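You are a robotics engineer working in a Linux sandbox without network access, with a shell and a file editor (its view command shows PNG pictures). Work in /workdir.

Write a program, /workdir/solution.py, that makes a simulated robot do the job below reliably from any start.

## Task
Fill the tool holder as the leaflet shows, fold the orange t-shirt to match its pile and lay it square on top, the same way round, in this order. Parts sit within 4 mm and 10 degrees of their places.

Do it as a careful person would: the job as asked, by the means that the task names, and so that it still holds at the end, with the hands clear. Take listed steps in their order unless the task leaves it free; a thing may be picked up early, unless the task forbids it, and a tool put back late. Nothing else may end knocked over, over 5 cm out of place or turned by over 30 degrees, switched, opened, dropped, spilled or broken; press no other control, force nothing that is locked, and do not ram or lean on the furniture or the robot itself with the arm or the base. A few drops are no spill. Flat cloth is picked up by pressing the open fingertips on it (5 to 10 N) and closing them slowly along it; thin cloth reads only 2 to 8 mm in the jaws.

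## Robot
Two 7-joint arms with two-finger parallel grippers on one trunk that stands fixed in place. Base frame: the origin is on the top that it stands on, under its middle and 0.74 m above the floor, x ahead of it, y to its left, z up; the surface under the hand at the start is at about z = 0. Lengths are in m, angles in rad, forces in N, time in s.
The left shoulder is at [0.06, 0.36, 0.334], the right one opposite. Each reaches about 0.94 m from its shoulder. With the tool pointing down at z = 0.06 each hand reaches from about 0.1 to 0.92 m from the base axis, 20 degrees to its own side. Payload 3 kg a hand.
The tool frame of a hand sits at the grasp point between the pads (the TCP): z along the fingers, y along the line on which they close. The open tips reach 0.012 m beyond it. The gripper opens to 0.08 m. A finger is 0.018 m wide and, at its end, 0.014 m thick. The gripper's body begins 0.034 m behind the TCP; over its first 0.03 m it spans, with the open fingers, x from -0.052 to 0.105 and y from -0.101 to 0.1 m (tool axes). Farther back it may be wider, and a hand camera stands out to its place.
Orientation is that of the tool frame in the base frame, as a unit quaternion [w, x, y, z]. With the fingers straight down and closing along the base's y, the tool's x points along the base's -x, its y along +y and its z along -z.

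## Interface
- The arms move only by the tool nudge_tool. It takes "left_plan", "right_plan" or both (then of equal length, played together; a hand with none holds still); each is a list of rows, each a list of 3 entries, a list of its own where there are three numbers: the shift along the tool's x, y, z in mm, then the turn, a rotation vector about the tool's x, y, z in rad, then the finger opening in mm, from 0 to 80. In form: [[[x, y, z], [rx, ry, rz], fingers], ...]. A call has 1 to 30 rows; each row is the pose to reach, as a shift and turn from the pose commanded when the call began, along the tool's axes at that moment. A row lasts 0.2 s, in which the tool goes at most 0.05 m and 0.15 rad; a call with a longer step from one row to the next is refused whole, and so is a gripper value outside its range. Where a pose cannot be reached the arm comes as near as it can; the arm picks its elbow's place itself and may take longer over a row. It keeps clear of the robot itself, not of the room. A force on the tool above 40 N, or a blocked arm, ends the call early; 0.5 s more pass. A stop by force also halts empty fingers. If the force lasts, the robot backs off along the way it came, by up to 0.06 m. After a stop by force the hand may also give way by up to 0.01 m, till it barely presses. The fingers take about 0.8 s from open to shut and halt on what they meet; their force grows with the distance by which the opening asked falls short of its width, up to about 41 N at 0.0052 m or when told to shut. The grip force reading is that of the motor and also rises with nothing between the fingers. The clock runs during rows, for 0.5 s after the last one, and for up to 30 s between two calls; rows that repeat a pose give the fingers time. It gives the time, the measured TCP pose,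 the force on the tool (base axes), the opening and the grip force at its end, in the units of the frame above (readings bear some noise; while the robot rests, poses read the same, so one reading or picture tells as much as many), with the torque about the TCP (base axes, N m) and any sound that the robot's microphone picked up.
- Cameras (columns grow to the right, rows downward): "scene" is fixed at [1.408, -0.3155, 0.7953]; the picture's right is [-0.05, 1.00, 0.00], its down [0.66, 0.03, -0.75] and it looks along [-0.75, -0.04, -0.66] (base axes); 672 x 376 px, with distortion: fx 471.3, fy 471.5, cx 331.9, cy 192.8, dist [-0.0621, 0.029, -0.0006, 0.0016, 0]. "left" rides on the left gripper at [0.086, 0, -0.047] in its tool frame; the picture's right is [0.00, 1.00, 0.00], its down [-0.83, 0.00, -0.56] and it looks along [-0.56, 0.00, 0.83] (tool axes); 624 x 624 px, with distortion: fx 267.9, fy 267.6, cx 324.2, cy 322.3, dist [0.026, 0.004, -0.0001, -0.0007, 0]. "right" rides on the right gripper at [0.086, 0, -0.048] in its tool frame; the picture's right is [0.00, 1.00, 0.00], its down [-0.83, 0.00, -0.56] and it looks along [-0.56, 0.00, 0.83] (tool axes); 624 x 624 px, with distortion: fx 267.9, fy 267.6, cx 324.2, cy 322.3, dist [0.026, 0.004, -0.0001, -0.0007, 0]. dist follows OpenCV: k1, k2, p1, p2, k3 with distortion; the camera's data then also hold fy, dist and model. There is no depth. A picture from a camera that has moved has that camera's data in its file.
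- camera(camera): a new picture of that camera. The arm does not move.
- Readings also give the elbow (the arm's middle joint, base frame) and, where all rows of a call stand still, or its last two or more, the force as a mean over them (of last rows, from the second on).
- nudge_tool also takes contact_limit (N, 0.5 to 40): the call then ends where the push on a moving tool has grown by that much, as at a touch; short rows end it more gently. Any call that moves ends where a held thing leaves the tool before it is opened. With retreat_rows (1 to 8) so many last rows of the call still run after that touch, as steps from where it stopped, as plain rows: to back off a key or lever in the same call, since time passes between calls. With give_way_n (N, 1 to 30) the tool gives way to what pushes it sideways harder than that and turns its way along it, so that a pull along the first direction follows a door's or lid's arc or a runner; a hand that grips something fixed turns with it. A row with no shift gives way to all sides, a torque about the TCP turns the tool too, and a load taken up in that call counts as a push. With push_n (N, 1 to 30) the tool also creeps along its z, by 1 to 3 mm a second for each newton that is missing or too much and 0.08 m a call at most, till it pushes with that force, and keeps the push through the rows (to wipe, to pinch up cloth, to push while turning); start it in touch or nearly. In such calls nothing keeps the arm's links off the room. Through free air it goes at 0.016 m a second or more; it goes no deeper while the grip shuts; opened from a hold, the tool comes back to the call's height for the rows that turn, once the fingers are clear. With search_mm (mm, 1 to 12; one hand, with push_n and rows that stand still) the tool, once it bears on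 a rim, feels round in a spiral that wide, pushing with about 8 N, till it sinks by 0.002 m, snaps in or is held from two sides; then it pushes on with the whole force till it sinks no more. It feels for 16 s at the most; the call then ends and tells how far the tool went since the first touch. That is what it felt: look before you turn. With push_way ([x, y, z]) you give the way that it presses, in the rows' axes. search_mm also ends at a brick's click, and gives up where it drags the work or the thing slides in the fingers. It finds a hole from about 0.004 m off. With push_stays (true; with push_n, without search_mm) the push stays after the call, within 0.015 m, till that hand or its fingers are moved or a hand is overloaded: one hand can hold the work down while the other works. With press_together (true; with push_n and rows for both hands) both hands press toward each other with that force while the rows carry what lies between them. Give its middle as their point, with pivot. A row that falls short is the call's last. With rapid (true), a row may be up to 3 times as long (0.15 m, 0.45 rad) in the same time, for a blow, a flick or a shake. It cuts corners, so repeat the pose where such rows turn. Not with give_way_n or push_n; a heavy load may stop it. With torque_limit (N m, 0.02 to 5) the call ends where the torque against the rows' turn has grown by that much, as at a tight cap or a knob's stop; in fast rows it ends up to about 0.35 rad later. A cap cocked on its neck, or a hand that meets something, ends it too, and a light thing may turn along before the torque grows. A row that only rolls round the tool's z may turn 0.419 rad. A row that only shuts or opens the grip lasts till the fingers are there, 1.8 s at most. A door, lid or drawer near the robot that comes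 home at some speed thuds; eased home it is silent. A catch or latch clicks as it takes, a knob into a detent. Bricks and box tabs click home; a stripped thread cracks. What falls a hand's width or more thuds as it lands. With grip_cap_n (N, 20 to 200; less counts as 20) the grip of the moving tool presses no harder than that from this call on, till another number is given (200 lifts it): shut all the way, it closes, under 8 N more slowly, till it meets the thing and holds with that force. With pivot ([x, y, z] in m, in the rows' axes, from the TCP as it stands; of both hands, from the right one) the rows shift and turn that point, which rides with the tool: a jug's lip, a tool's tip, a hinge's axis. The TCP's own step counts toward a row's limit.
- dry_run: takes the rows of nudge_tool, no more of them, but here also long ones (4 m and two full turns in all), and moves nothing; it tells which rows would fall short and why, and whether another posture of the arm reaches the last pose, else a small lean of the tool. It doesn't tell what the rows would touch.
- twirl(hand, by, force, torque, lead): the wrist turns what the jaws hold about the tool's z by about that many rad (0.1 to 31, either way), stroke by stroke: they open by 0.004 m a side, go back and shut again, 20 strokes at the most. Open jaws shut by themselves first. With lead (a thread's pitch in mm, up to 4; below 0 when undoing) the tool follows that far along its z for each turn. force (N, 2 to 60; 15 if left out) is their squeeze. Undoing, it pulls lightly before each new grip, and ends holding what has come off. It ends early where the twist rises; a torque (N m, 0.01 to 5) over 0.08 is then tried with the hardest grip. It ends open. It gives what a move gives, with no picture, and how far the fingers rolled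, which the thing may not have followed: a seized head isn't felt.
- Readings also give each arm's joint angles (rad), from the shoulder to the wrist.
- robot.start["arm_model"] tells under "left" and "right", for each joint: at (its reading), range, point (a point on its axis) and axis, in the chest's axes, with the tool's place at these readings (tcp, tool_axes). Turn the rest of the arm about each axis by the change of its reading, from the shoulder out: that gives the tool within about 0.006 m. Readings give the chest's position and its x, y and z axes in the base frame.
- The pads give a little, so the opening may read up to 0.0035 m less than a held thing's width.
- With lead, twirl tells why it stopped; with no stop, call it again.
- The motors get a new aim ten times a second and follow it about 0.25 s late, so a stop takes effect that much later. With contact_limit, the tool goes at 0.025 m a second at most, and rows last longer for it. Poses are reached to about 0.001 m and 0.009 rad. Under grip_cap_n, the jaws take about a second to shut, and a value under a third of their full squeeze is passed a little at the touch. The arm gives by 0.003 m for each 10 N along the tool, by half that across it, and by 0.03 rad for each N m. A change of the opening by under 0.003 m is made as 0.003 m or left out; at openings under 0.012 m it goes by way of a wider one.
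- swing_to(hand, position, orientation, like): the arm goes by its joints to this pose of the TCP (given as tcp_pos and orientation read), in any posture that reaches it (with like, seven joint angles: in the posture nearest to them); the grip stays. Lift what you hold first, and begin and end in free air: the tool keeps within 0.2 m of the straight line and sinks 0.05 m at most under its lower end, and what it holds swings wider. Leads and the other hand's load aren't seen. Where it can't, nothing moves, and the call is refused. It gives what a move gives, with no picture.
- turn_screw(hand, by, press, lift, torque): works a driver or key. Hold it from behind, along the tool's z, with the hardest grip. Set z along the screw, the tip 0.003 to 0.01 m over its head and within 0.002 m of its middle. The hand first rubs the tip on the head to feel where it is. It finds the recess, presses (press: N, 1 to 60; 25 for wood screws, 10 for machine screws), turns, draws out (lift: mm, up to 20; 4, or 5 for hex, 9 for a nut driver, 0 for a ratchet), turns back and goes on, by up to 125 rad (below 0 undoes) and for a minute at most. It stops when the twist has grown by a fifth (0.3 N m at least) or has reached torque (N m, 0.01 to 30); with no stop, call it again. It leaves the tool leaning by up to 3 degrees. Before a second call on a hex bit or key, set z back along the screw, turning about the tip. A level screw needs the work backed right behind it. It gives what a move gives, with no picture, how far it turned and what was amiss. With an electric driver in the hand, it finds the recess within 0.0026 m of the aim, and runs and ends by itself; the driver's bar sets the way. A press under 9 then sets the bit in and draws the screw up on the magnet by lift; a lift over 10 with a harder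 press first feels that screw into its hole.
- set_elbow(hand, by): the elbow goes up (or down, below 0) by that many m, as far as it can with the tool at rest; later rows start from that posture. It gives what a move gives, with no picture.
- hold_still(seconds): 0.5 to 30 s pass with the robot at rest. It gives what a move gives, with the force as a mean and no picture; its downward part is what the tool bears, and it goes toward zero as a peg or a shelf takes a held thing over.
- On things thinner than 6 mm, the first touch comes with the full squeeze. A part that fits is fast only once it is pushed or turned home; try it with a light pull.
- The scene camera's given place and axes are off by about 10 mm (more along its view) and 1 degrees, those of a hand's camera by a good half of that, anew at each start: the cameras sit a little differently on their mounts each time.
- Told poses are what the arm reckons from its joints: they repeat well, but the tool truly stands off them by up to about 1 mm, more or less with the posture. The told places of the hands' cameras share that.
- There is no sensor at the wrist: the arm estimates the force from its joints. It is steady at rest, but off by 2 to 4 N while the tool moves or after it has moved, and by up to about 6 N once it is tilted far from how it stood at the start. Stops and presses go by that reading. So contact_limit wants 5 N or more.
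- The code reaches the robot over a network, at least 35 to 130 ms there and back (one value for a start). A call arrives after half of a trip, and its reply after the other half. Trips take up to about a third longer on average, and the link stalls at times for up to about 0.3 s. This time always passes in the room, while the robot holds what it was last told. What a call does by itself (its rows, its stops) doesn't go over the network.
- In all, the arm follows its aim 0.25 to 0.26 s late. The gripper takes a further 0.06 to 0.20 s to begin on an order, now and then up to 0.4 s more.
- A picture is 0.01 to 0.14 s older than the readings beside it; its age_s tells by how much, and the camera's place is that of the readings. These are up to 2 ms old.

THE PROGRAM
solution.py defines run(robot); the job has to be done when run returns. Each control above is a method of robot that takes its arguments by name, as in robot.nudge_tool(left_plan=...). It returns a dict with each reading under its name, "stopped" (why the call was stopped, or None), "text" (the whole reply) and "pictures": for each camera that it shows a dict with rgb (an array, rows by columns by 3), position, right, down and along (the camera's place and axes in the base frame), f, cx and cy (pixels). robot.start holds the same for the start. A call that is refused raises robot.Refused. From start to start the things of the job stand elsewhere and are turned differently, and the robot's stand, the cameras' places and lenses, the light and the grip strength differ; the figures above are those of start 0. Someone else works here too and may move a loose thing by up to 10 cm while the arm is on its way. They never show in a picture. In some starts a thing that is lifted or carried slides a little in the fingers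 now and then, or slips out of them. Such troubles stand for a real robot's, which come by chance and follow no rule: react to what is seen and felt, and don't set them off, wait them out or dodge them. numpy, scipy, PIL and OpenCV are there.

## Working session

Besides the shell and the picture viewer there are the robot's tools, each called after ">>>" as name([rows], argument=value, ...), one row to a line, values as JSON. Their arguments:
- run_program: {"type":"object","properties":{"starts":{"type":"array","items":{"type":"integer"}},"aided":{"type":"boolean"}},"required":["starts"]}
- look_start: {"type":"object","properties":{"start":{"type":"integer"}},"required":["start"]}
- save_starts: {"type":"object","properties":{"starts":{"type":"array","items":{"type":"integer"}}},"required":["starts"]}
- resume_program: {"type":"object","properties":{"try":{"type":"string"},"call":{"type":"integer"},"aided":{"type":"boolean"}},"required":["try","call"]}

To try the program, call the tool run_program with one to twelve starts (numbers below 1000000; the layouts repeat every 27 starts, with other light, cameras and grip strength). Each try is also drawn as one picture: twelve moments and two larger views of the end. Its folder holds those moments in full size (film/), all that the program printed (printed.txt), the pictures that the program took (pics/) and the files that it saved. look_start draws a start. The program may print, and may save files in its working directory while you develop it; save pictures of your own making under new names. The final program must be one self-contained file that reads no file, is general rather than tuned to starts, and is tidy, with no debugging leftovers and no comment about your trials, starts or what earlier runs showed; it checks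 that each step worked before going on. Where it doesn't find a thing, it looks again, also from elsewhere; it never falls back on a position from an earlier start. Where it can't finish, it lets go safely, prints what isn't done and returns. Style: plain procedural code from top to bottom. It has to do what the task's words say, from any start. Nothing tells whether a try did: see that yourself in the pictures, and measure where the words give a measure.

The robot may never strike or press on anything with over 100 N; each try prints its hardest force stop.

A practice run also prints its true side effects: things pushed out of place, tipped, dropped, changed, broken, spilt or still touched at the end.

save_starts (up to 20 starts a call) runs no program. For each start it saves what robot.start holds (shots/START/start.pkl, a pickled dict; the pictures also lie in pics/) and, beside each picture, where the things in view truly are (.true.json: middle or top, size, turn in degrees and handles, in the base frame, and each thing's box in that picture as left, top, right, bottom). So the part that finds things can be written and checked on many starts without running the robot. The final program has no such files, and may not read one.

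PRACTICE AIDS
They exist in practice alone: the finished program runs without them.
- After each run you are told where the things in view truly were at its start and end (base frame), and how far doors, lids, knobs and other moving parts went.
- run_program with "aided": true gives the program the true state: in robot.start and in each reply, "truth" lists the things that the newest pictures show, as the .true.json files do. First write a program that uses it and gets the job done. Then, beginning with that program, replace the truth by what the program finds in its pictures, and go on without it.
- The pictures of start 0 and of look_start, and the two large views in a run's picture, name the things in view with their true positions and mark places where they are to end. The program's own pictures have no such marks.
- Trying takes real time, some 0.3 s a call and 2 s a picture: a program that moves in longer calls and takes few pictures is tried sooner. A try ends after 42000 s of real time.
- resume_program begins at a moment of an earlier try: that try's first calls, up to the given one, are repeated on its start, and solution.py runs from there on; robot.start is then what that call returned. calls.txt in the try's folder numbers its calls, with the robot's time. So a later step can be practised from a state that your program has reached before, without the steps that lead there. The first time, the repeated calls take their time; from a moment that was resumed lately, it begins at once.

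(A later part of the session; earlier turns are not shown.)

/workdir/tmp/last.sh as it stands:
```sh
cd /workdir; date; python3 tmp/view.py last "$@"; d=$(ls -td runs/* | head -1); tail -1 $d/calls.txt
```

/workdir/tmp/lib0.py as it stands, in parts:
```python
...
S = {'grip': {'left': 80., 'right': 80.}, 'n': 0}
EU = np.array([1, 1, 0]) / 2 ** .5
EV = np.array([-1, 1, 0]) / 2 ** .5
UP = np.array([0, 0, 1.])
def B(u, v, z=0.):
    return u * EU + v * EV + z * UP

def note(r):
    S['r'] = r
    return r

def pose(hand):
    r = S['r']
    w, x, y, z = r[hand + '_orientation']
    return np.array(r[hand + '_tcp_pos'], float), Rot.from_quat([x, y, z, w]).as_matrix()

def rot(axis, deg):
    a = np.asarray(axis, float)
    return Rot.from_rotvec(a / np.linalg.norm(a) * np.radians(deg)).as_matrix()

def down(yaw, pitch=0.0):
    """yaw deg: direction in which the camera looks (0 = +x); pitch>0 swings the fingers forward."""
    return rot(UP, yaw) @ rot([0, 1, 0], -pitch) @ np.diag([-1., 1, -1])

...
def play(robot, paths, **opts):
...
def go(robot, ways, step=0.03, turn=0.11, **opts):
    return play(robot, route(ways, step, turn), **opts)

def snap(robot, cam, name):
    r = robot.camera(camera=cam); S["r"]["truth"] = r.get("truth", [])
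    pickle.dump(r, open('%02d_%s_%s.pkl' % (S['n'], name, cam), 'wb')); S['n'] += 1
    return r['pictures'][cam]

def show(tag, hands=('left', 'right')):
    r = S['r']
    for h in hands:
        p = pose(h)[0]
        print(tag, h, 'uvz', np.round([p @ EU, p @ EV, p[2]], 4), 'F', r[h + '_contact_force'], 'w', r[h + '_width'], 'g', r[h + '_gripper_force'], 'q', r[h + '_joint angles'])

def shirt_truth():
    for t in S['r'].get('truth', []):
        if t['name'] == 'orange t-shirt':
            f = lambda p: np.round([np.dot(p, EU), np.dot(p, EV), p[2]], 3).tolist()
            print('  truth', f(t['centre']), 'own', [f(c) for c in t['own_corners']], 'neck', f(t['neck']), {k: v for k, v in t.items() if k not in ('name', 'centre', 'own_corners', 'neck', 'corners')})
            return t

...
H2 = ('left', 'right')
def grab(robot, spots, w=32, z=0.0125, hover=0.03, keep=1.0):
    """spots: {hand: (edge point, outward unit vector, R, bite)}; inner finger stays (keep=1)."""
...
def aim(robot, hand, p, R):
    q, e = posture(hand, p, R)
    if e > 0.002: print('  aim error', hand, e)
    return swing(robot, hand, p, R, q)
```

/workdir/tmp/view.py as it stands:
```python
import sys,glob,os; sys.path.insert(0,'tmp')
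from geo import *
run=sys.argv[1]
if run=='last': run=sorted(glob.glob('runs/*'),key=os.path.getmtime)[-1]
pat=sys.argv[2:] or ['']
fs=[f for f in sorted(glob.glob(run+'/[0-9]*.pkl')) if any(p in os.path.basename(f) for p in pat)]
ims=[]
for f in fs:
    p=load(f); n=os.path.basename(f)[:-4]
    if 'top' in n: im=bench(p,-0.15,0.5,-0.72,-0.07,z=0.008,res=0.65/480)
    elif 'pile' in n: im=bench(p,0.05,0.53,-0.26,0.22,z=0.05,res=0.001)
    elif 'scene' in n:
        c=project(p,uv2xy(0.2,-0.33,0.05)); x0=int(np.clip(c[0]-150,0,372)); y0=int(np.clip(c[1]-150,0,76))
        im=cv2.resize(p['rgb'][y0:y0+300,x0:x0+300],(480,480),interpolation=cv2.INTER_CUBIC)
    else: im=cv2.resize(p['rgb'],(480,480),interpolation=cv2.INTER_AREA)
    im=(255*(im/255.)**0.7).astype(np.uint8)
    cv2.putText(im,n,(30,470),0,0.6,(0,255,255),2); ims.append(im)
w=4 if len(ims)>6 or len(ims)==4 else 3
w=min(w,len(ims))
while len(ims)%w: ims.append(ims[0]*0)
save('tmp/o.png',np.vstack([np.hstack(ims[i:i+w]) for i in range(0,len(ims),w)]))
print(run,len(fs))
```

```bash
cd /workdir; sh tmp/last.sh
```

```text
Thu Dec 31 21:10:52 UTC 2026
runs/020_start2 3
68 131.6 s camera
```

View /workdir/tmp/o.png

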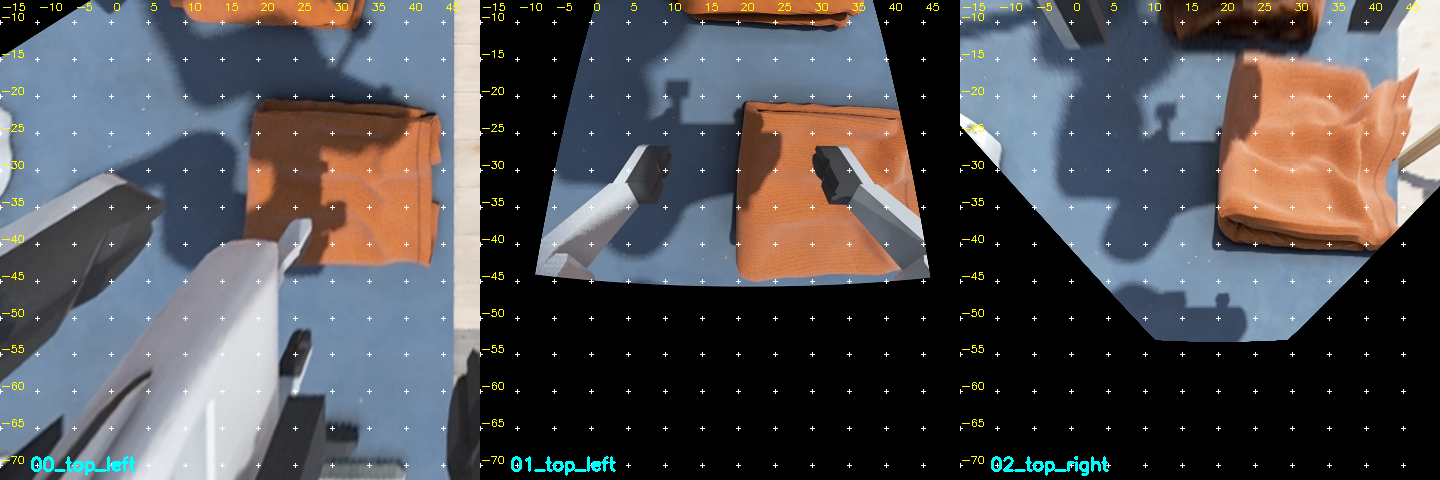

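```bash
cd /workdir; sed -n '/^def run/,$p' runs/013_start2/solution.py | head -12; grep -E "^(grab|touch|pinch|lift|hang)" runs/013_start2/printed.txt | cut -c1-120
cat tmp/lib0.py > solution.py; cat >> solution.py <<'E'

def run(robot):
    note(robot.nudge_tool(right_plan=[[[0, 0, 0], [0, 0, 0], 80]]))
    R = {'left': rot(EU, 22) @ down(-45), 'right': rot(EU, 22) @ down(135)}
    off = {'left': 0.076, 'right': -0.076}
    vc = -0.308; ue = 0.186
    go(robot, {h: [(B(ue, vc + off[h], 0.08), R[h], 55)] for h in H2})
    grab(robot, {h: (B(ue, vc + off[h]), EU * -1, R[h], 0.035) for h in H2}, w=55, z=0.021, hover=0.06)
    snap(robot, 'scene', 'grab')
    go(robot, {h: [(B(ue + 0.04, vc + off[h], 0.10),), (B(ue + 0.04, vc + off[h], 0.31), rot(EV, 35) @ R[h])] for h in H2}, step=0.035)
    show('hang'); snap(robot, 'scene', 'hang'); snap(robot, 'right', 'hang'); snap(robot, 'left', 'hang'); shirt_truth()
    vc = -0.076
    go(robot, {h: [(B(0.14, vc + off[h], 0.32),)] for h in H2}, step=0.025)
    show('over'); snap(robot, 'scene', 'over'); shirt_truth()
    go(robot, {h: [(B(0.15, vc + off[h], 0.30),), (B(0.23, vc + off[h], 0.24),)] for h in H2}, step=0.025)
    snap(robot, 'scene', 'mid'); shirt_truth()
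    go(robot, {h: [(B(0.33, vc + off[h], 0.14),), (B(0.37, vc + off[h], 0.075),)] for h in H2}, step=0.025)
    show('laid'); snap(robot, 'scene', 'laid'); snap(robot, 'left', 'laid'); shirt_truth()
E
```

```text
def run(robot):
    note(robot.start)
    S['grip'] = {'left': 40, 'right': 40}
    vc = -0.349; h = 'right'
    go(robot, {'left': [(B(0.55, -0.15, 0.3), down(-45))]}, step=0.045, turn=0.14)
    swing(robot, 'left', B(0.62, -0.2, 0.2), down(-135, 30))
    swing(robot, 'right', B(0.25, vc, 0.12), down(-45), [0.6, 0.4, 0, 2.3, 0, 0.5, 1.4])
    grab(robot, {h: (B(0.264, vc), EU, down(-45), 0.04)}, w=56, z=0.016, hover=0.055)
    snap(robot, 'right', 'pinch'); snap(robot, 'left', 'pinch')
    go(robot, {h: [(B(0.224, vc, 0.06),), (B(0.21, vc, 0.15),), (B(0.19, vc, 0.24),), (B(0.19, vc, 0.33),)]}, step=0.025)
    show('up', [h]); snap(robot, 'left', 'up'); snap(robot, 'scene', 'up'); shirt_truth()
    c = np.array([0.165, 0.164, 0]); yaw = 40
grab right uvz [ 0.2266 -0.3495  0.0202] F [2.3, 2.7, 8.4] w 0.0075 g 5.0 q [0.714, 0.417, -0.033, 2.545, 0.066, 0.176, 
```

>>> resume_program(try="runs/020_start2", call=68, aided=true)

```text
start 2: the program ran to its end; ended at 154 s after 16 calls; force stops 0; side effects: crew tee is still touched; picture: runs/021_start2/film.png
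truly, at the start (base frame, m): chalk reel middle [0.88, -0.347, 0.016], turned 143.0 degrees; pocket tape middle [0.802, -0.402, 0.015], turned 140.0 degrees; plumb bob middle [0.751, -0.324, 0.013], turned 132.0 degrees; white crayon middle [0.741, -0.263, 0.009], turned 135.0 degrees; black crayon middle [0.661, -0.269, 0.009], turned 133.0 degrees; chalk flask middle [0.9, -0.477, 0.051], turned 157.0 degrees; orange t-shirt middle [0.418, -0.19, 0.002], its own corners (two of the hem, then the upper outer ends) [[0.473, 0.122, 0.002], [0.73, -0.136, 0.003], [0.522, -0.474, 0.003], [0.134, -0.086, 0.003]], the middle of its top edge [0.259, -0.349, 0.002], 100% lying open; tool holder leaflet middle [0.52, -0.769, 0.133], turned 137.0 degrees
truly, at the end (base frame, m): chalk reel middle [0.88, -0.347, 0.016], turned 143.0 degrees; pocket tape middle [0.802, -0.402, 0.015], turned 140.0 degrees; plumb bob middle [0.751, -0.324, 0.013], turned 132.0 degrees; white crayon middle [0.741, -0.263, 0.009], turned 135.0 degrees; black crayon middle [0.661, -0.269, 0.009], turned 133.0 degrees; chalk flask middle [0.9, -0.477, 0.051], turned 157.0 degrees; orange t-shirt middle [0.236, 0.143, 0.048], its own corners (two of the hem, then the upper outer ends) [[0.243, 0.04, 0.002], [0.131, 0.135, 0.043], [0.132, 0.093, 0.044], [0.191, 0.122, 0.062]], the middle of its top edge [0.165, 0.04, 0.043], 28% lying open; folded orange t-shirt middle [0.165, 0.164, 0.031], turned 130.0 degrees; folded orange t-shirt middle [0.166, 0.167, 0.01], turned 127.0 degrees
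  short left 0.0442 0.002 ['left hand out of reach, approached as far as the arm can: row 1 (row 1: the arm would meet the other arm; short by 0.009 m and 0.0 rad)'] [0.892, 0.23, 0.101, 2.365, 0.068, 0.922, 0.155]
  short right 0.0523 0.002 ['left hand out of reach, approached as far as the arm can: row 1 (row 1: the arm would meet the other arm; short by 0.009 m and 0.0 rad)'] [-0.969, 0.613, 1.225, 2.52, -0.41, 0.648, -1.744]
grab left uvz [ 0.2201 -0.2324  0.0224] F [-0.2, -2.3, 6.1] w 0.0036 g 22.0 q [0.908, 0.501, 0.033, 2.255, 0.054, 0.763, 0.108]
grab right uvz [ 0.2207 -0.3842  0.0226] F [-2.2, -1.3, 4.6] w 0.0075 g 7.1 q [-0.56, 0.75, 0.869, 2.449, -0.559, 0.435, -1.609]
hang left uvz [ 0.2271 -0.2329  0.3089] F [1.9, -2.7, -0.5] w 0.0031 g 21.8 q [0.679, -0.002, 0.035, 2.15, 0.529, 1.506, -0.374]
hang right uvz [ 0.2273 -0.3835  0.3092] F [-0.2, -2.4, -1.6] w 0.0063 g 4.6 q [-0.703, 0.494, 1.351, 1.929, -0.103, 1.724, -1.435]
  truth [0.214, -0.301, 0.184] own [[0.216, -0.38, 0.066], [0.274, -0.238, 0.05], [0.211, -0.267, 0.072], [0.203, -0.271, 0.148]] neck [0.192, -0.315, 0.072] {'top_z': 0.313, 'lies_open': 0.1}
over left uvz [ 0.1388 -0.0005  0.319 ] F [0.4, -1.1, 0.2] w 0.0031 g 21.9 q [0.841, -0.784, 0.113, 2.829, 0.691, 1.515, -0.195]
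over right uvz [ 0.1404 -0.1522  0.3207] F [0.6, -3.0, 0.5] w 0.0063 g 5.2 q [-1.016, 0.447, 2.037, 2.339, 0.176, 1.449, -1.138]
  truth [0.125, -0.069, 0.195] own [[0.127, -0.152, 0.077], [0.181, -0.0, 0.06], [0.122, -0.03, 0.081], [0.113, -0.042, 0.157]] neck [0.103, -0.086, 0.083] {'top_z': 0.324, 'lies_open': 0.1}
  truth [0.206, -0.066, 0.12] own [[0.196, -0.145, 0.002], [0.187, 0.004, 0.043], [0.154, -0.025, 0.042], [0.198, -0.044, 0.078]] neck [0.134, -0.086, 0.043] {'top_z': 0.244, 'lies_open': 0.15}
laid left uvz [0.3703 0.0006 0.0758] F [0.6, -1.1, 0.8] w 0.0031 g 22.1 q [2.002, -0.318, -1.869, 2.836, -0.068, 0.888, -0.625]
laid right uvz [ 0.3702 -0.1527  0.0761] F [-1.3, -1.9, -0.9] w 0.0063 g 5.0 q [0.283, 1.037, 0.796, 1.517, -0.187, 1.346, -1.173]
  truth [0.268, -0.066, 0.048] own [[0.2, -0.144, 0.002], [0.188, 0.003, 0.043], [0.159, -0.028, 0.044], [0.221, -0.049, 0.062]] neck [0.145, -0.088, 0.043] {'top_z': 0.08, 'lies_open': 0.28}
```

```bash
cd /workdir; sh tmp/last.sh
```

```text
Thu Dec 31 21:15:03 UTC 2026
runs/021_start2 8
84 153.5 s camera
```

View /workdir/tmp/o.png

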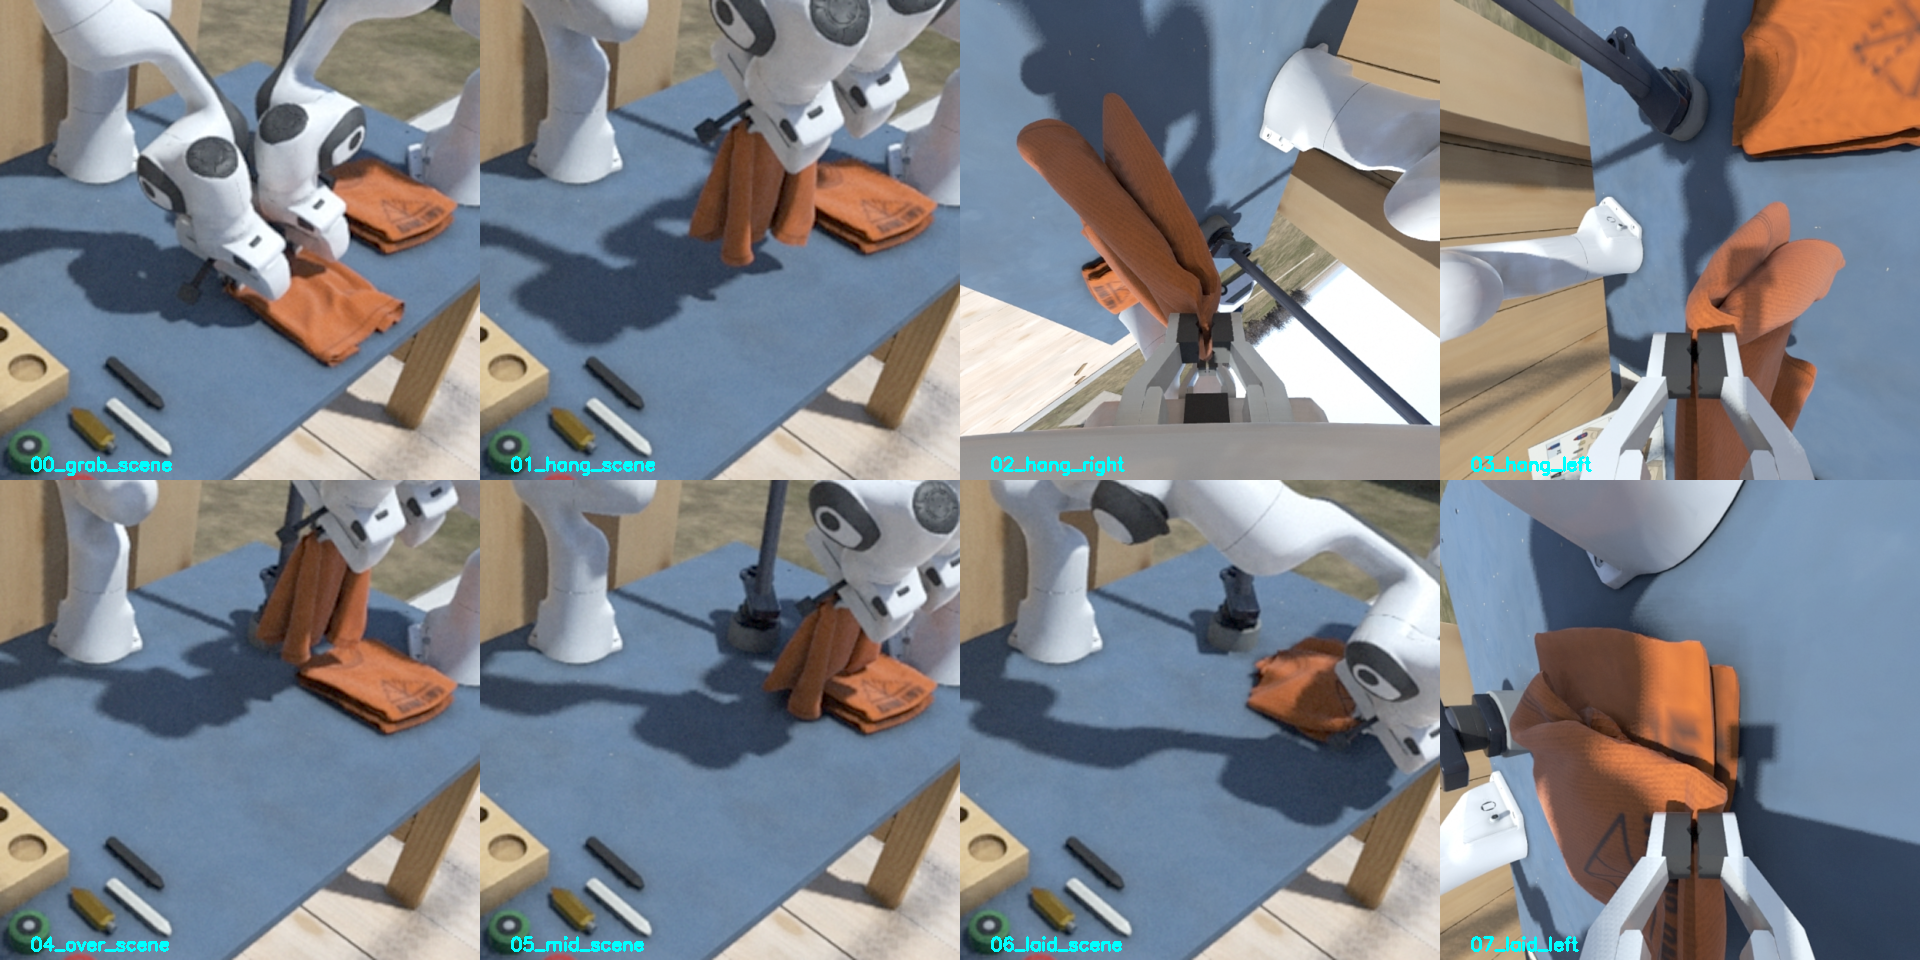

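```bash
cd /workdir; cat >> tmp/lib0.py <<'E'

def pile_truth():
    print('  pile', [(np.round([np.dot(t['centre'], EU), np.dot(t['centre'], EV), t['centre'][2]], 3).tolist(), t['yaw'] - 135) for t in S['r'].get('truth', []) if t['name'].startswith('folded')])

def here(robot, **grip):
    S['grip'].update(grip)
    note(robot.nudge_tool(right_plan=[[[0, 0, 0], [0, 0, 0], S['grip']['right']]]))
E
cat tmp/lib0.py > solution.py; cat >> solution.py <<'E'

def run(robot):
    here(robot, left=0, right=0)
    go(robot, {h: [(pose(h)[0] + B(0.003, 0), None, 30), (pose(h)[0] + B(0.006, 0), None, 30), (pose(h)[0] + B(0.01, 0), None, 30), (pose(h)[0] + B(0.05, 0, 0.05), None, 30), (pose(h)[0] + B(0.08, -0.05, 0.12), None, 80)] for h in H2})
    aim(robot, 'left', B(0.62, 0.0, 0.2), down(-135, 10))
    h = 'right'
    c = B(0.26, -0.05)
    aim(robot, h, c + UP * 0.15, down(135))
    snap(robot, 'scene', 'a'); shirt_truth(); pile_truth()
    go(robot, {h: [(c + UP * 0.095, None, 80)]})
    go(robot, {h: [(c + UP * 0.05,)]}, step=0.004, contact_limit=5)
    show('touch', [h])
    z = pose(h)[0][2]
    go(robot, {h: [(c + B(-0.02, 0.05, z),)]}, step=0.015)
    show('slid', [h]); snap(robot, 'scene', 'b'); shirt_truth(); pile_truth()
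    go(robot, {h: [(c + B(-0.02, 0.05, z), down(165))]}, step=0.015)
    show('turned', [h]); snap(robot, 'scene', 'c'); shirt_truth(); pile_truth()
E
```

```text
(no output)
```

>>> resume_program(try="runs/021_start2", call=84, aided=true)

```text
start 2: the program ran to its end; ended at 171 s after 11 calls; force stops 0; side effects: crew tee is still touched; picture: runs/022_start2/film.png
truly, at the start (base frame, m): chalk reel middle [0.88, -0.347, 0.016], turned 143.0 degrees; pocket tape middle [0.802, -0.402, 0.015], turned 140.0 degrees; plumb bob middle [0.751, -0.324, 0.013], turned 132.0 degrees; white crayon middle [0.741, -0.263, 0.009], turned 135.0 degrees; black crayon middle [0.661, -0.269, 0.009], turned 133.0 degrees; chalk flask middle [0.9, -0.477, 0.051], turned 157.0 degrees; orange t-shirt middle [0.418, -0.19, 0.002], its own corners (two of the hem, then the upper outer ends) [[0.473, 0.122, 0.002], [0.73, -0.136, 0.003], [0.522, -0.474, 0.003], [0.134, -0.086, 0.003]], the middle of its top edge [0.259, -0.349, 0.002], 100% lying open; tool holder leaflet middle [0.52, -0.769, 0.133], turned 137.0 degrees
truly, at the end (base frame, m): chalk reel middle [0.88, -0.347, 0.016], turned 143.0 degrees; pocket tape middle [0.802, -0.402, 0.015], turned 140.0 degrees; plumb bob middle [0.751, -0.324, 0.013], turned 132.0 degrees; white crayon middle [0.741, -0.263, 0.009], turned 135.0 degrees; black crayon middle [0.661, -0.269, 0.009], turned 133.0 degrees; chalk flask middle [0.9, -0.477, 0.051], turned 157.0 degrees; orange t-shirt middle [0.189, 0.168, 0.05], its own corners (two of the hem, then the upper outer ends) [[0.218, 0.051, 0.01], [0.091, 0.147, 0.043], [0.094, 0.1, 0.043], [0.155, 0.135, 0.046]], the middle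 of its top edge [0.146, 0.05, 0.043], 28% lying open; folded orange t-shirt middle [0.154, 0.168, 0.031], turned 130.0 degrees; folded orange t-shirt middle [0.158, 0.169, 0.01], turned 127.0 degrees
  truth [0.269, -0.065, 0.045] own [[0.2, -0.144, 0.001], [0.188, 0.003, 0.043], [0.159, -0.029, 0.044], [0.221, -0.05, 0.06]] neck [0.145, -0.088, 0.044] {'top_z': 0.082, 'lies_open': 0.28}
  pile [([0.233, -0.001, 0.031], -5.0), ([0.235, 0.001, 0.01], -8.0)]
  stopped: stopped in row 11 (right hand): the force on the tool changed by as much as was asked; the commanded pose now lies on the row's line, as far along as the tool got
touch right uvz [ 0.2608 -0.0494  0.0638] F [-0.9, -0.9, 2.7] w 0.0797 g 0.1 q [1.204, 0.442, 0.056, 2.267, -0.054, 0.433, -1.052]
slid right uvz [ 0.2399 -0.0019  0.0637] F [2.2, -1.8, 3.3] w 0.0796 g 0.1 q [1.286, 0.454, 0.07, 2.244, -0.075, 0.445, -0.941]
  truth [0.251, -0.026, 0.049] own [[0.172, -0.11, 0.008], [0.175, 0.043, 0.043], [0.14, 0.016, 0.042], [0.202, -0.006, 0.048]] neck [0.126, -0.045, 0.043] {'top_z': 0.083, 'lies_open': 0.29}
  pile [([0.228, 0.01, 0.031], -5.0), ([0.231, 0.008, 0.01], -8.0)]
turned right uvz [0.2394 0.0013 0.0632] F [-0.1, -1.1, 1.4] w 0.0797 g 0.0 q [1.166, 0.466, 0.185, 2.239, -0.19, 0.449, -1.379]
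  truth [0.252, -0.015, 0.05] own [[0.19, -0.118, 0.01], [0.168, 0.04, 0.043], [0.137, 0.004, 0.043], [0.205, -0.014, 0.046]] neck [0.139, -0.068, 0.043] {'top_z': 0.085, 'lies_open': 0.28}
  pile [([0.228, 0.01, 0.031], -5.0), ([0.231, 0.008, 0.01], -8.0)]
```

```bash
cd /workdir; sh tmp/last.sh
```

```text
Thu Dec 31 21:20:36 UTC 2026
runs/022_start2 3
95 170.7 s camera
```

View /workdir/tmp/o.png

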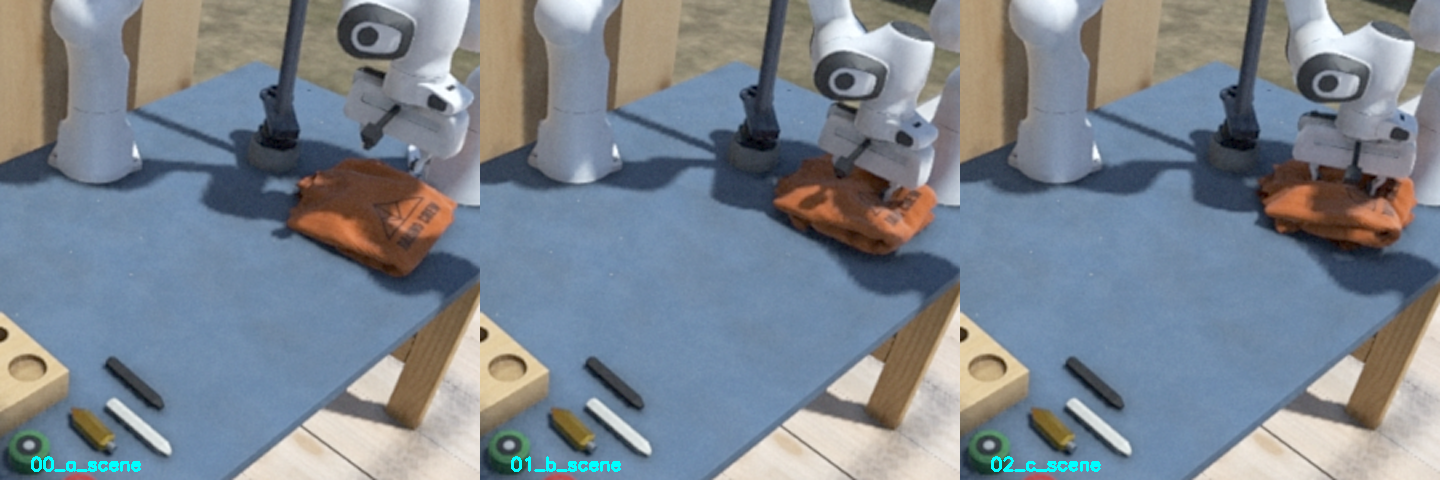

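```bash
cd /workdir; cat tmp/lib0.py > solution.py; cat >> solution.py <<'E'

def run(robot):
    here(robot, left=80, right=80)
    h = 'right'
    go(robot, {'left': [(B(0.3, -0.1, 0.25),)]}, step=0.045)
    R = down(225)
    c = B(0.385, -0.365)
    aim(robot, h, c + UP * 0.1, R)
    snap(robot, 'right', 'a')
    go(robot, {h: [(c + UP * 0.045,)]})
    go(robot, {h: [(c + UP * 0.01,)]}, step=0.004, contact_limit=8)
    show('touch', [h]); snap(robot, 'right', 'b')
    z = pose(h)[0][2]
    play(robot, {h: [(c + UP * z + EV * (80 - w) / 2000, R, w) for w in range(74, 30, -6)]})
    show('half', [h]); snap(robot, 'right', 'c')
    play(robot, {h: [(c + UP * z + EV * (80 - w) / 2000, R, w) for w in (26, 20, 14, 8, 0, 0, 0)]})
    show('shut', [h]); snap(robot, 'right', 'd')
    go(robot, {h: [(c + UP * 0.09 + EV * 0.02,)]}, step=0.02)
    show('up', [h]); snap(robot, 'right', 'e'); snap(robot, 'scene', 'e'); shirt_truth()
E
```

```text
(no output)
```

>>> resume_program(try="runs/020_start2", call=68, aided=true)

```text
start 2: the program ran to its end; ended at 147 s after 14 calls; force stops 0; side effects: crew tee is still touched; picture: runs/023_start2/film.png
truly, at the start (base frame, m): chalk reel middle [0.88, -0.347, 0.016], turned 143.0 degrees; pocket tape middle [0.802, -0.402, 0.015], turned 140.0 degrees; plumb bob middle [0.751, -0.324, 0.013], turned 132.0 degrees; white crayon middle [0.741, -0.263, 0.009], turned 135.0 degrees; black crayon middle [0.661, -0.269, 0.009], turned 133.0 degrees; chalk flask middle [0.9, -0.477, 0.051], turned 157.0 degrees; orange t-shirt middle [0.418, -0.19, 0.002], its own corners (two of the hem, then the upper outer ends) [[0.473, 0.122, 0.002], [0.73, -0.136, 0.003], [0.522, -0.474, 0.003], [0.134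, -0.086, 0.003]], the middle of its top edge [0.259, -0.349, 0.002], 100% lying open; tool holder leaflet middle [0.52, -0.769, 0.133], turned 137.0 degrees
truly, at the end (base frame, m): chalk reel middle [0.88, -0.347, 0.016], turned 143.0 degrees; pocket tape middle [0.802, -0.402, 0.015], turned 140.0 degrees; plumb bob middle [0.751, -0.324, 0.013], turned 132.0 degrees; white crayon middle [0.741, -0.263, 0.009], turned 135.0 degrees; black crayon middle [0.661, -0.269, 0.009], turned 133.0 degrees; chalk flask middle [0.9, -0.477, 0.051], turned 157.0 degrees; orange t-shirt middle [0.451, 0.003, 0.04], its own corners (two of the hem, then the upper outer ends) [[0.548, 0.073, 0.082], [0.544, 0.07, 0.013], [0.493, -0.021, 0.088], [0.44, 0.039, 0.019]], the middle of its top edge [0.538, 0.05, 0.05], 18% lying open; folded orange t-shirt middle [0.165, 0.164, 0.031], turned 130.0 degrees; folded orange t-shirt middle [0.166, 0.167, 0.01], turned 127.0 degrees
  stopped: stopped in row 9 (right hand): the force on the tool changed by as much as was asked; the commanded pose now lies on the row's line, as far along as the tool got
touch right uvz [ 0.3859 -0.3653  0.0189] F [-0.4, -1.3, 2.8] w 0.0801 g 0.1 q [0.649, 0.679, 0.021, 1.979, -0.038, 0.485, -3.225]
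half right uvz [ 0.3845 -0.3416  0.0193] F [1.8, -1.7, 4.6] w 0.0313 g 1.2 q [0.674, 0.672, 0.033, 1.998, -0.04, 0.469, -3.189]
shut right uvz [ 0.3846 -0.3251  0.0192] F [1.6, -2.1, 4.1] w 0.0122 g 20.3 q [0.696, 0.67, 0.038, 1.997, -0.045, 0.476, -3.159]
up right uvz [ 0.3847 -0.3447  0.0888] F [-0.1, -0.5, -1.9] w 0.0121 g 19.3 q [0.672, 0.517, 0.033, 2.032, -0.021, 0.595, -3.21]
  truth [0.321, -0.317, 0.04] own [[0.439, -0.336, 0.082], [0.434, -0.335, 0.013], [0.334, -0.363, 0.088], [0.339, -0.284, 0.019]] neck [0.416, -0.345, 0.05] {'top_z': 0.112, 'lies_open': 0.18}
```

```bash
cd /workdir; sh tmp/last.sh
```

```text
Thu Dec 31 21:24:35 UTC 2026
runs/023_start2 6
82 146.7 s camera
```

View /workdir/tmp/o.png

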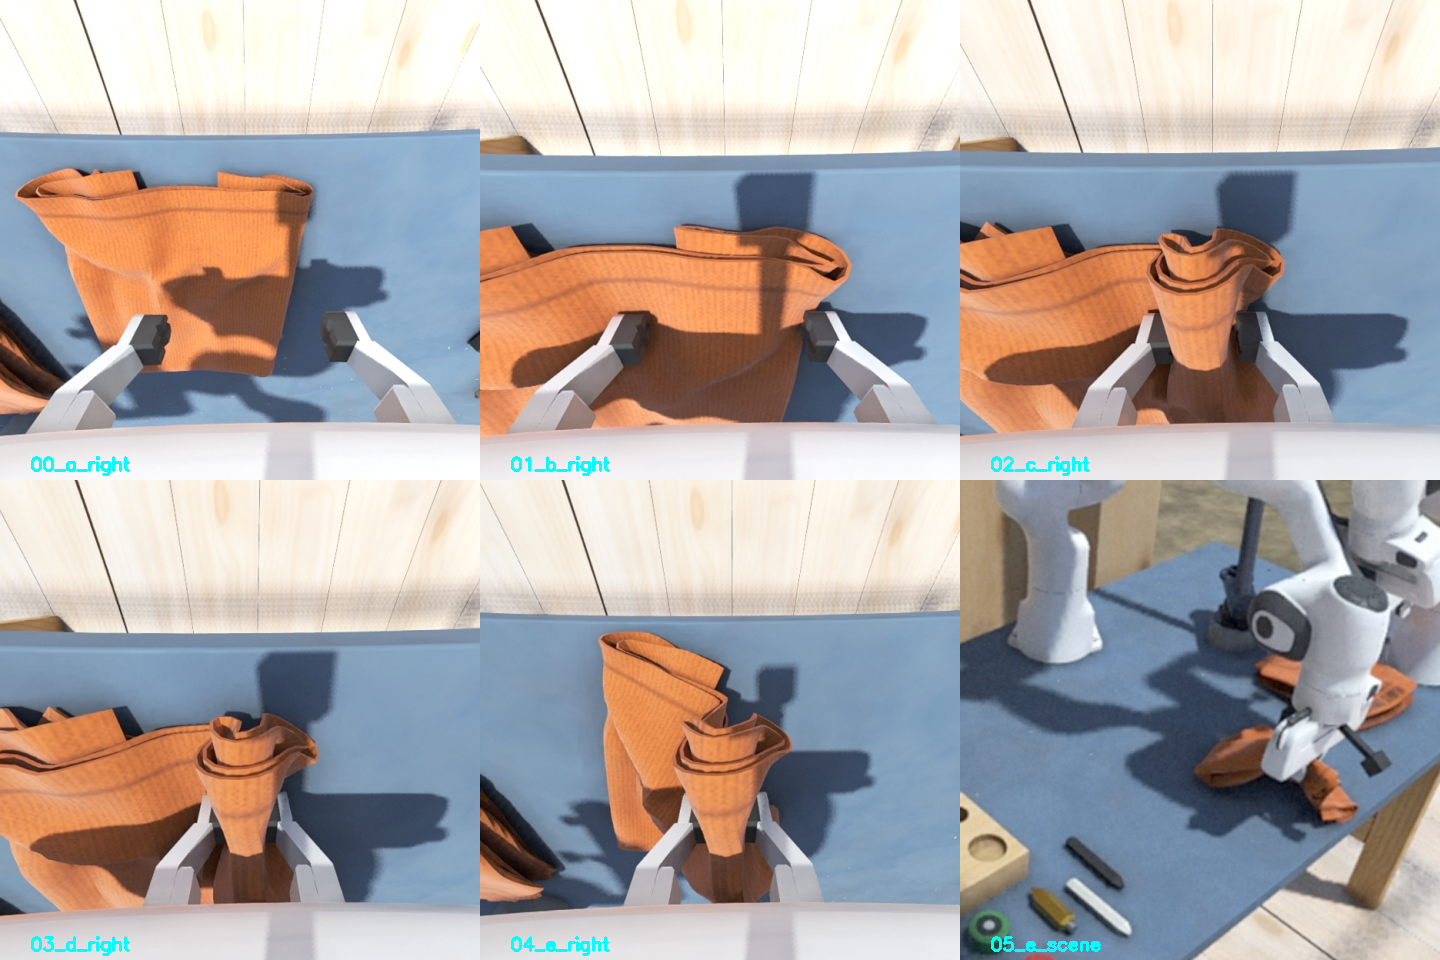

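```bash
cd /workdir; cat tmp/lib0.py > solution.py; cat >> solution.py <<'E'

def run(robot):
    here(robot, left=80, right=80)
    h = 'right'
    go(robot, {'left': [(B(0.3, -0.1, 0.25),)]}, step=0.045)
    aim(robot, 'left', B(0.6, 0.0, 0.16), down(-150, 15))
    R = down(45)
    c = B(0.305, -0.243)
    aim(robot, h, c + UP * 0.1, R)
    go(robot, {h: [(c + UP * 0.045,)]})
    go(robot, {h: [(c + UP * 0.01,)]}, step=0.004, contact_limit=8)
    show('touch', [h]); snap(robot, 'right', 'b')
    z = pose(h)[0][2]
    play(robot, {h: [(c + UP * z - EV * (80 - max(w, 14)) / 2000, R, w) for w in list(range(74, 7, -6)) + [0, 0, 0]]})
    show('shut', [h]); snap(robot, 'right', 'd')
    c = c - EV * 0.033
    go(robot, {h: [(c + B(-0.03, 0.03, 0.05),), (B(0.24, -0.19, 0.095),)]}, step=0.02)
    show('up', [h]); snap(robot, 'left', 'e'); snap(robot, 'scene', 'e'); shirt_truth()
    go(robot, {h: [(B(0.235, -0.11, 0.11),)]}, step=0.02)
    snap(robot, 'left', 'f'); snap(robot, 'scene', 'f'); shirt_truth()
    go(robot, {h: [(B(0.233, -0.01, 0.075),)]}, step=0.02)
    snap(robot, 'left', 'g'); snap(robot, 'scene', 'g'); shirt_truth(); pile_truth()
E
```

```text
(no output)
```

>>> resume_program(try="runs/020_start2", call=68, aided=true)

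```text
start 2: the program ran to its end; ended at 158 s after 18 calls; force stops 0; side effects: crew tee is still touched; picture: runs/024_start2/film.png
truly, at the start (base frame, m): chalk reel middle [0.88, -0.347, 0.016], turned 143.0 degrees; pocket tape middle [0.802, -0.402, 0.015], turned 140.0 degrees; plumb bob middle [0.751, -0.324, 0.013], turned 132.0 degrees; white crayon middle [0.741, -0.263, 0.009], turned 135.0 degrees; black crayon middle [0.661, -0.269, 0.009], turned 133.0 degrees; chalk flask middle [0.9, -0.477, 0.051], turned 157.0 degrees; orange t-shirt middle [0.418, -0.19, 0.002], its own corners (two of the hem, then the upper outer ends) [[0.473, 0.122, 0.002], [0.73, -0.136, 0.003], [0.522, -0.474, 0.003], [0.134, -0.086, 0.003]], the middle of its top edge [0.259, -0.349, 0.002], 100% lying open; tool holder leaflet middle [0.52, -0.769, 0.133], turned 137.0 degrees
truly, at the end (base frame, m): chalk reel middle [0.88, -0.347, 0.016], turned 143.0 degrees; pocket tape middle [0.802, -0.402, 0.015], turned 140.0 degrees; plumb bob middle [0.751, -0.324, 0.013], turned 132.0 degrees; white crayon middle [0.741, -0.263, 0.009], turned 135.0 degrees; black crayon middle [0.661, -0.269, 0.009], turned 133.0 degrees; chalk flask middle [0.9, -0.477, 0.051], turned 157.0 degrees; orange t-shirt middle [0.203, 0.121, 0.053], its own corners (two of the hem, then the upper outer ends) [[0.328, 0.171, 0.022], [0.292, 0.196, 0.055], [0.251, 0.094, 0.045], [0.186, 0.171, 0.068]], the middle of its top edge [0.296, 0.181, 0.047], 20% lying open; folded orange t-shirt middle [0.165, 0.164, 0.031], turned 130.0 degrees; folded orange t-shirt middle [0.166, 0.167, 0.01], turned 127.0 degrees
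  stopped: stopped in row 8 (right hand): the force on the tool changed by as much as was asked; the commanded pose now lies on the row's line, as far along as the tool got
touch right uvz [ 0.306  -0.2426  0.022 ] F [-1.1, -1.8, 3.6] w 0.0799 g 0.2 q [0.915, 0.527, -0.021, 2.281, 0.014, 0.335, 0.098]
shut right uvz [ 0.305  -0.2761  0.0231] F [-0.9, 0.7, 6.2] w 0.0116 g 21.3 q [0.838, 0.518, -0.009, 2.3, 0.021, 0.316, 0.026]
up right uvz [ 0.2386 -0.1909  0.0935] F [1.0, -0.9, -1.6] w 0.0112 g 21.2 q [1.002, 0.227, 0.014, 2.524, -0.005, 0.389, 0.237]
  truth [0.24, -0.214, 0.044] own [[0.371, -0.235, 0.002], [0.349, -0.184, 0.023], [0.261, -0.262, 0.009], [0.257, -0.191, 0.086]] neck [0.35, -0.202, 0.013] {'top_z': 0.118, 'lies_open': 0.19}
  truth [0.235, -0.132, 0.056] own [[0.365, -0.148, 0.006], [0.348, -0.133, 0.047], [0.252, -0.169, 0.011], [0.254, -0.11, 0.104]] neck [0.344, -0.139, 0.038] {'top_z': 0.135, 'lies_open': 0.17}
  truth [0.229, -0.058, 0.053] own [[0.352, -0.112, 0.022], [0.345, -0.068, 0.056], [0.244, -0.111, 0.045], [0.252, -0.01, 0.068]] neck [0.338, -0.082, 0.047] {'top_z': 0.099, 'lies_open': 0.2}
  pile [([0.233, -0.001, 0.031], -5.0), ([0.235, 0.001, 0.01], -8.0)]
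```

```bash
cd /workdir; sed -i 's/(480,480)/(400,400)/g; s/res=0.65\/480/res=0.65\/400/; s/res=0.001)/res=0.48\/400)/; s/(30,470)/(30,392)/' tmp/view.py; sh tmp/last.sh
```

```text
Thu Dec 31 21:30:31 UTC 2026
runs/024_start2 8
86 157.6 s camera
```

View /workdir/tmp/o.png

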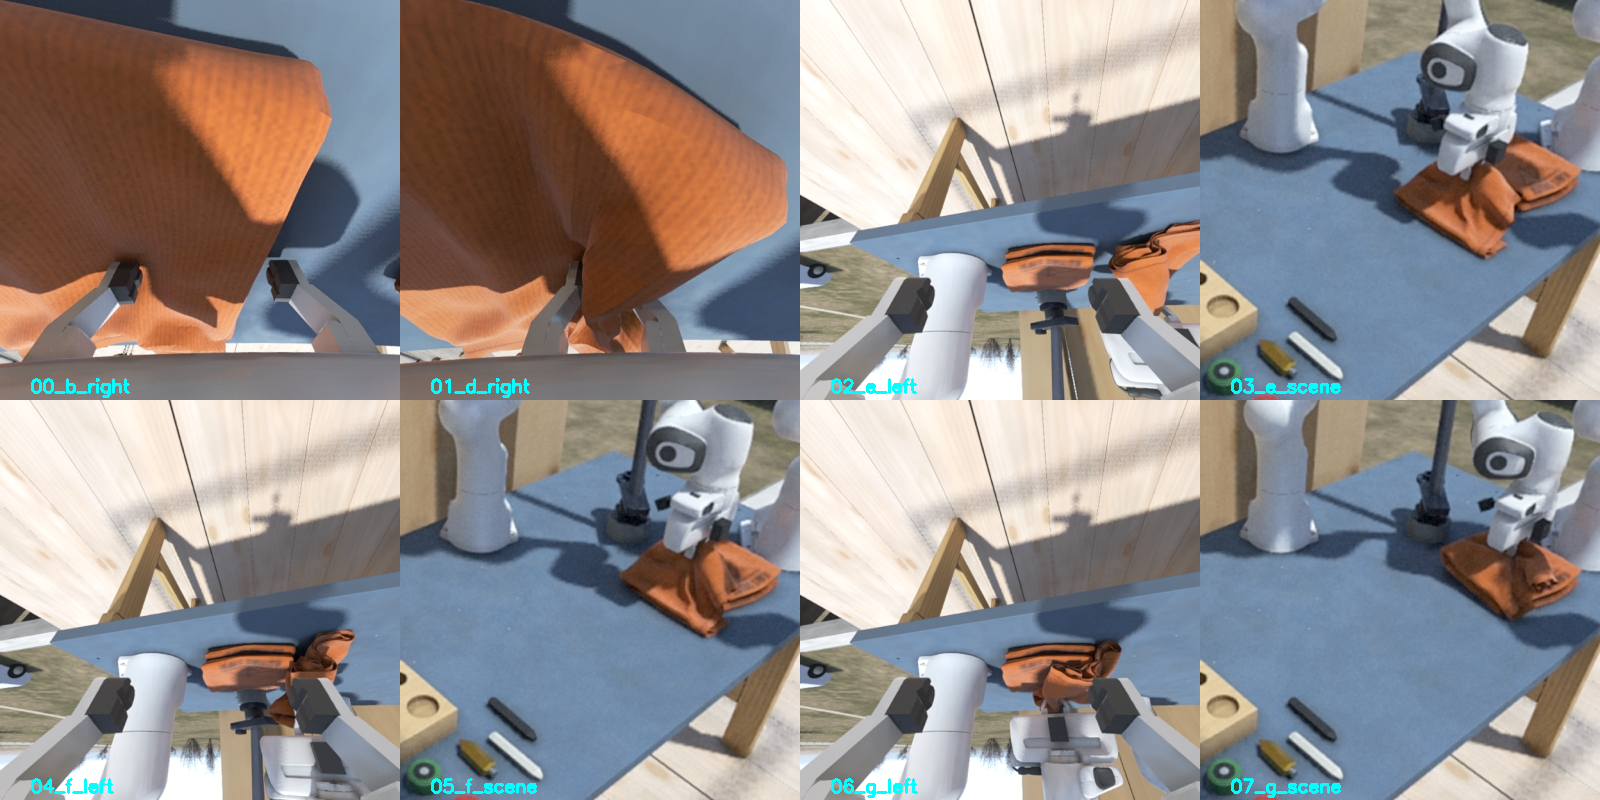

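```bash
cd /workdir; cat tmp/lib0.py > solution.py; cat >> solution.py <<'E'

def run(robot):
    here(robot, left=70, right=70)
    W = 66
    R = {'left': down(225), 'right': down(45)}
    C = {'left': B(0.385, -0.243), 'right': B(0.225, -0.238)}
    go(robot, {'left': [(B(0.35, -0.12, 0.25),)]}, step=0.045)
    aim(robot, 'right', C['right'] + UP * 0.1, R['right'])
    aim(robot, 'left', C['left'] + UP * 0.1 + EU * 0.04, R['left'])
    go(robot, {h: [(C[h] + UP * 0.045, None, W)] for h in H2})
    go(robot, {h: [(C[h] + UP * 0.019,)] for h in H2}, step=0.008)
    show('touch'); snap(robot, 'left', 'b')
    play(robot, {h: [(C[h] + UP * 0.019 - EV * (W - max(w, 14)) / 2000, R[h], w) for w in list(range(W - 6, 7, -6)) + [0, 0, 0]] for h in H2})
    show('shut'); snap(robot, 'left', 'd')
    C = {h: C[h] - EV * (W - 14) / 2000 + EU * (0.003 if h == 'left' else -0.003) for h in H2}
    Q = {h: rot(EU, 15) @ R[h] for h in H2}
    go(robot, {h: [(C[h] + B(-0.04, 0.03, 0.05),), (C[h] + B(-0.072, 0.08, 0.085),)] for h in H2}, step=0.02)
    snap(robot, 'left', 'e'); snap(robot, 'scene', 'e'); shirt_truth()
    go(robot, {h: [(C[h] + B(-0.072, 0.15, 0.09), Q[h]), (C[h] + B(-0.072, 0.24, 0.075), Q[h])] for h in H2}, step=0.02)
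    show('on'); snap(robot, 'left', 'g'); snap(robot, 'scene', 'g'); shirt_truth(); pile_truth()
    C = {h: C[h] + B(-0.072, 0.24) for h in H2}
    play(robot, {h: [(C[h] + UP * 0.064, Q[h], 0)] * 2 + [(C[h] + UP * 0.064 + EV * (w - 14) / 2000, Q[h], w) for w in range(20, 81, 10)] + [(C[h] + UP * z + EV * 0.035, Q[h], 80) for z in (0.064, 0.08, 0.11)] for h in H2})
    show('off'); snap(robot, 'left', 'h'); snap(robot, 'scene', 'h'); shirt_truth(); pile_truth()
    go(robot, {'left': [(B(0.45, -0.06, 0.25), R['left'])], 'right': [(B(0.18, -0.2, 0.25), R['right'])]}, step=0.045)
    aim(robot, 'left', B(0.6, 0.0, 0.2), down(-150, 15))
    go(robot, {'right': [(B(0.23, -0.03, 0.28), down(135, -15))]}, step=0.045, turn=0.14)
    snap(robot, 'right', 'pile')
E
```

```text
(no output)
```

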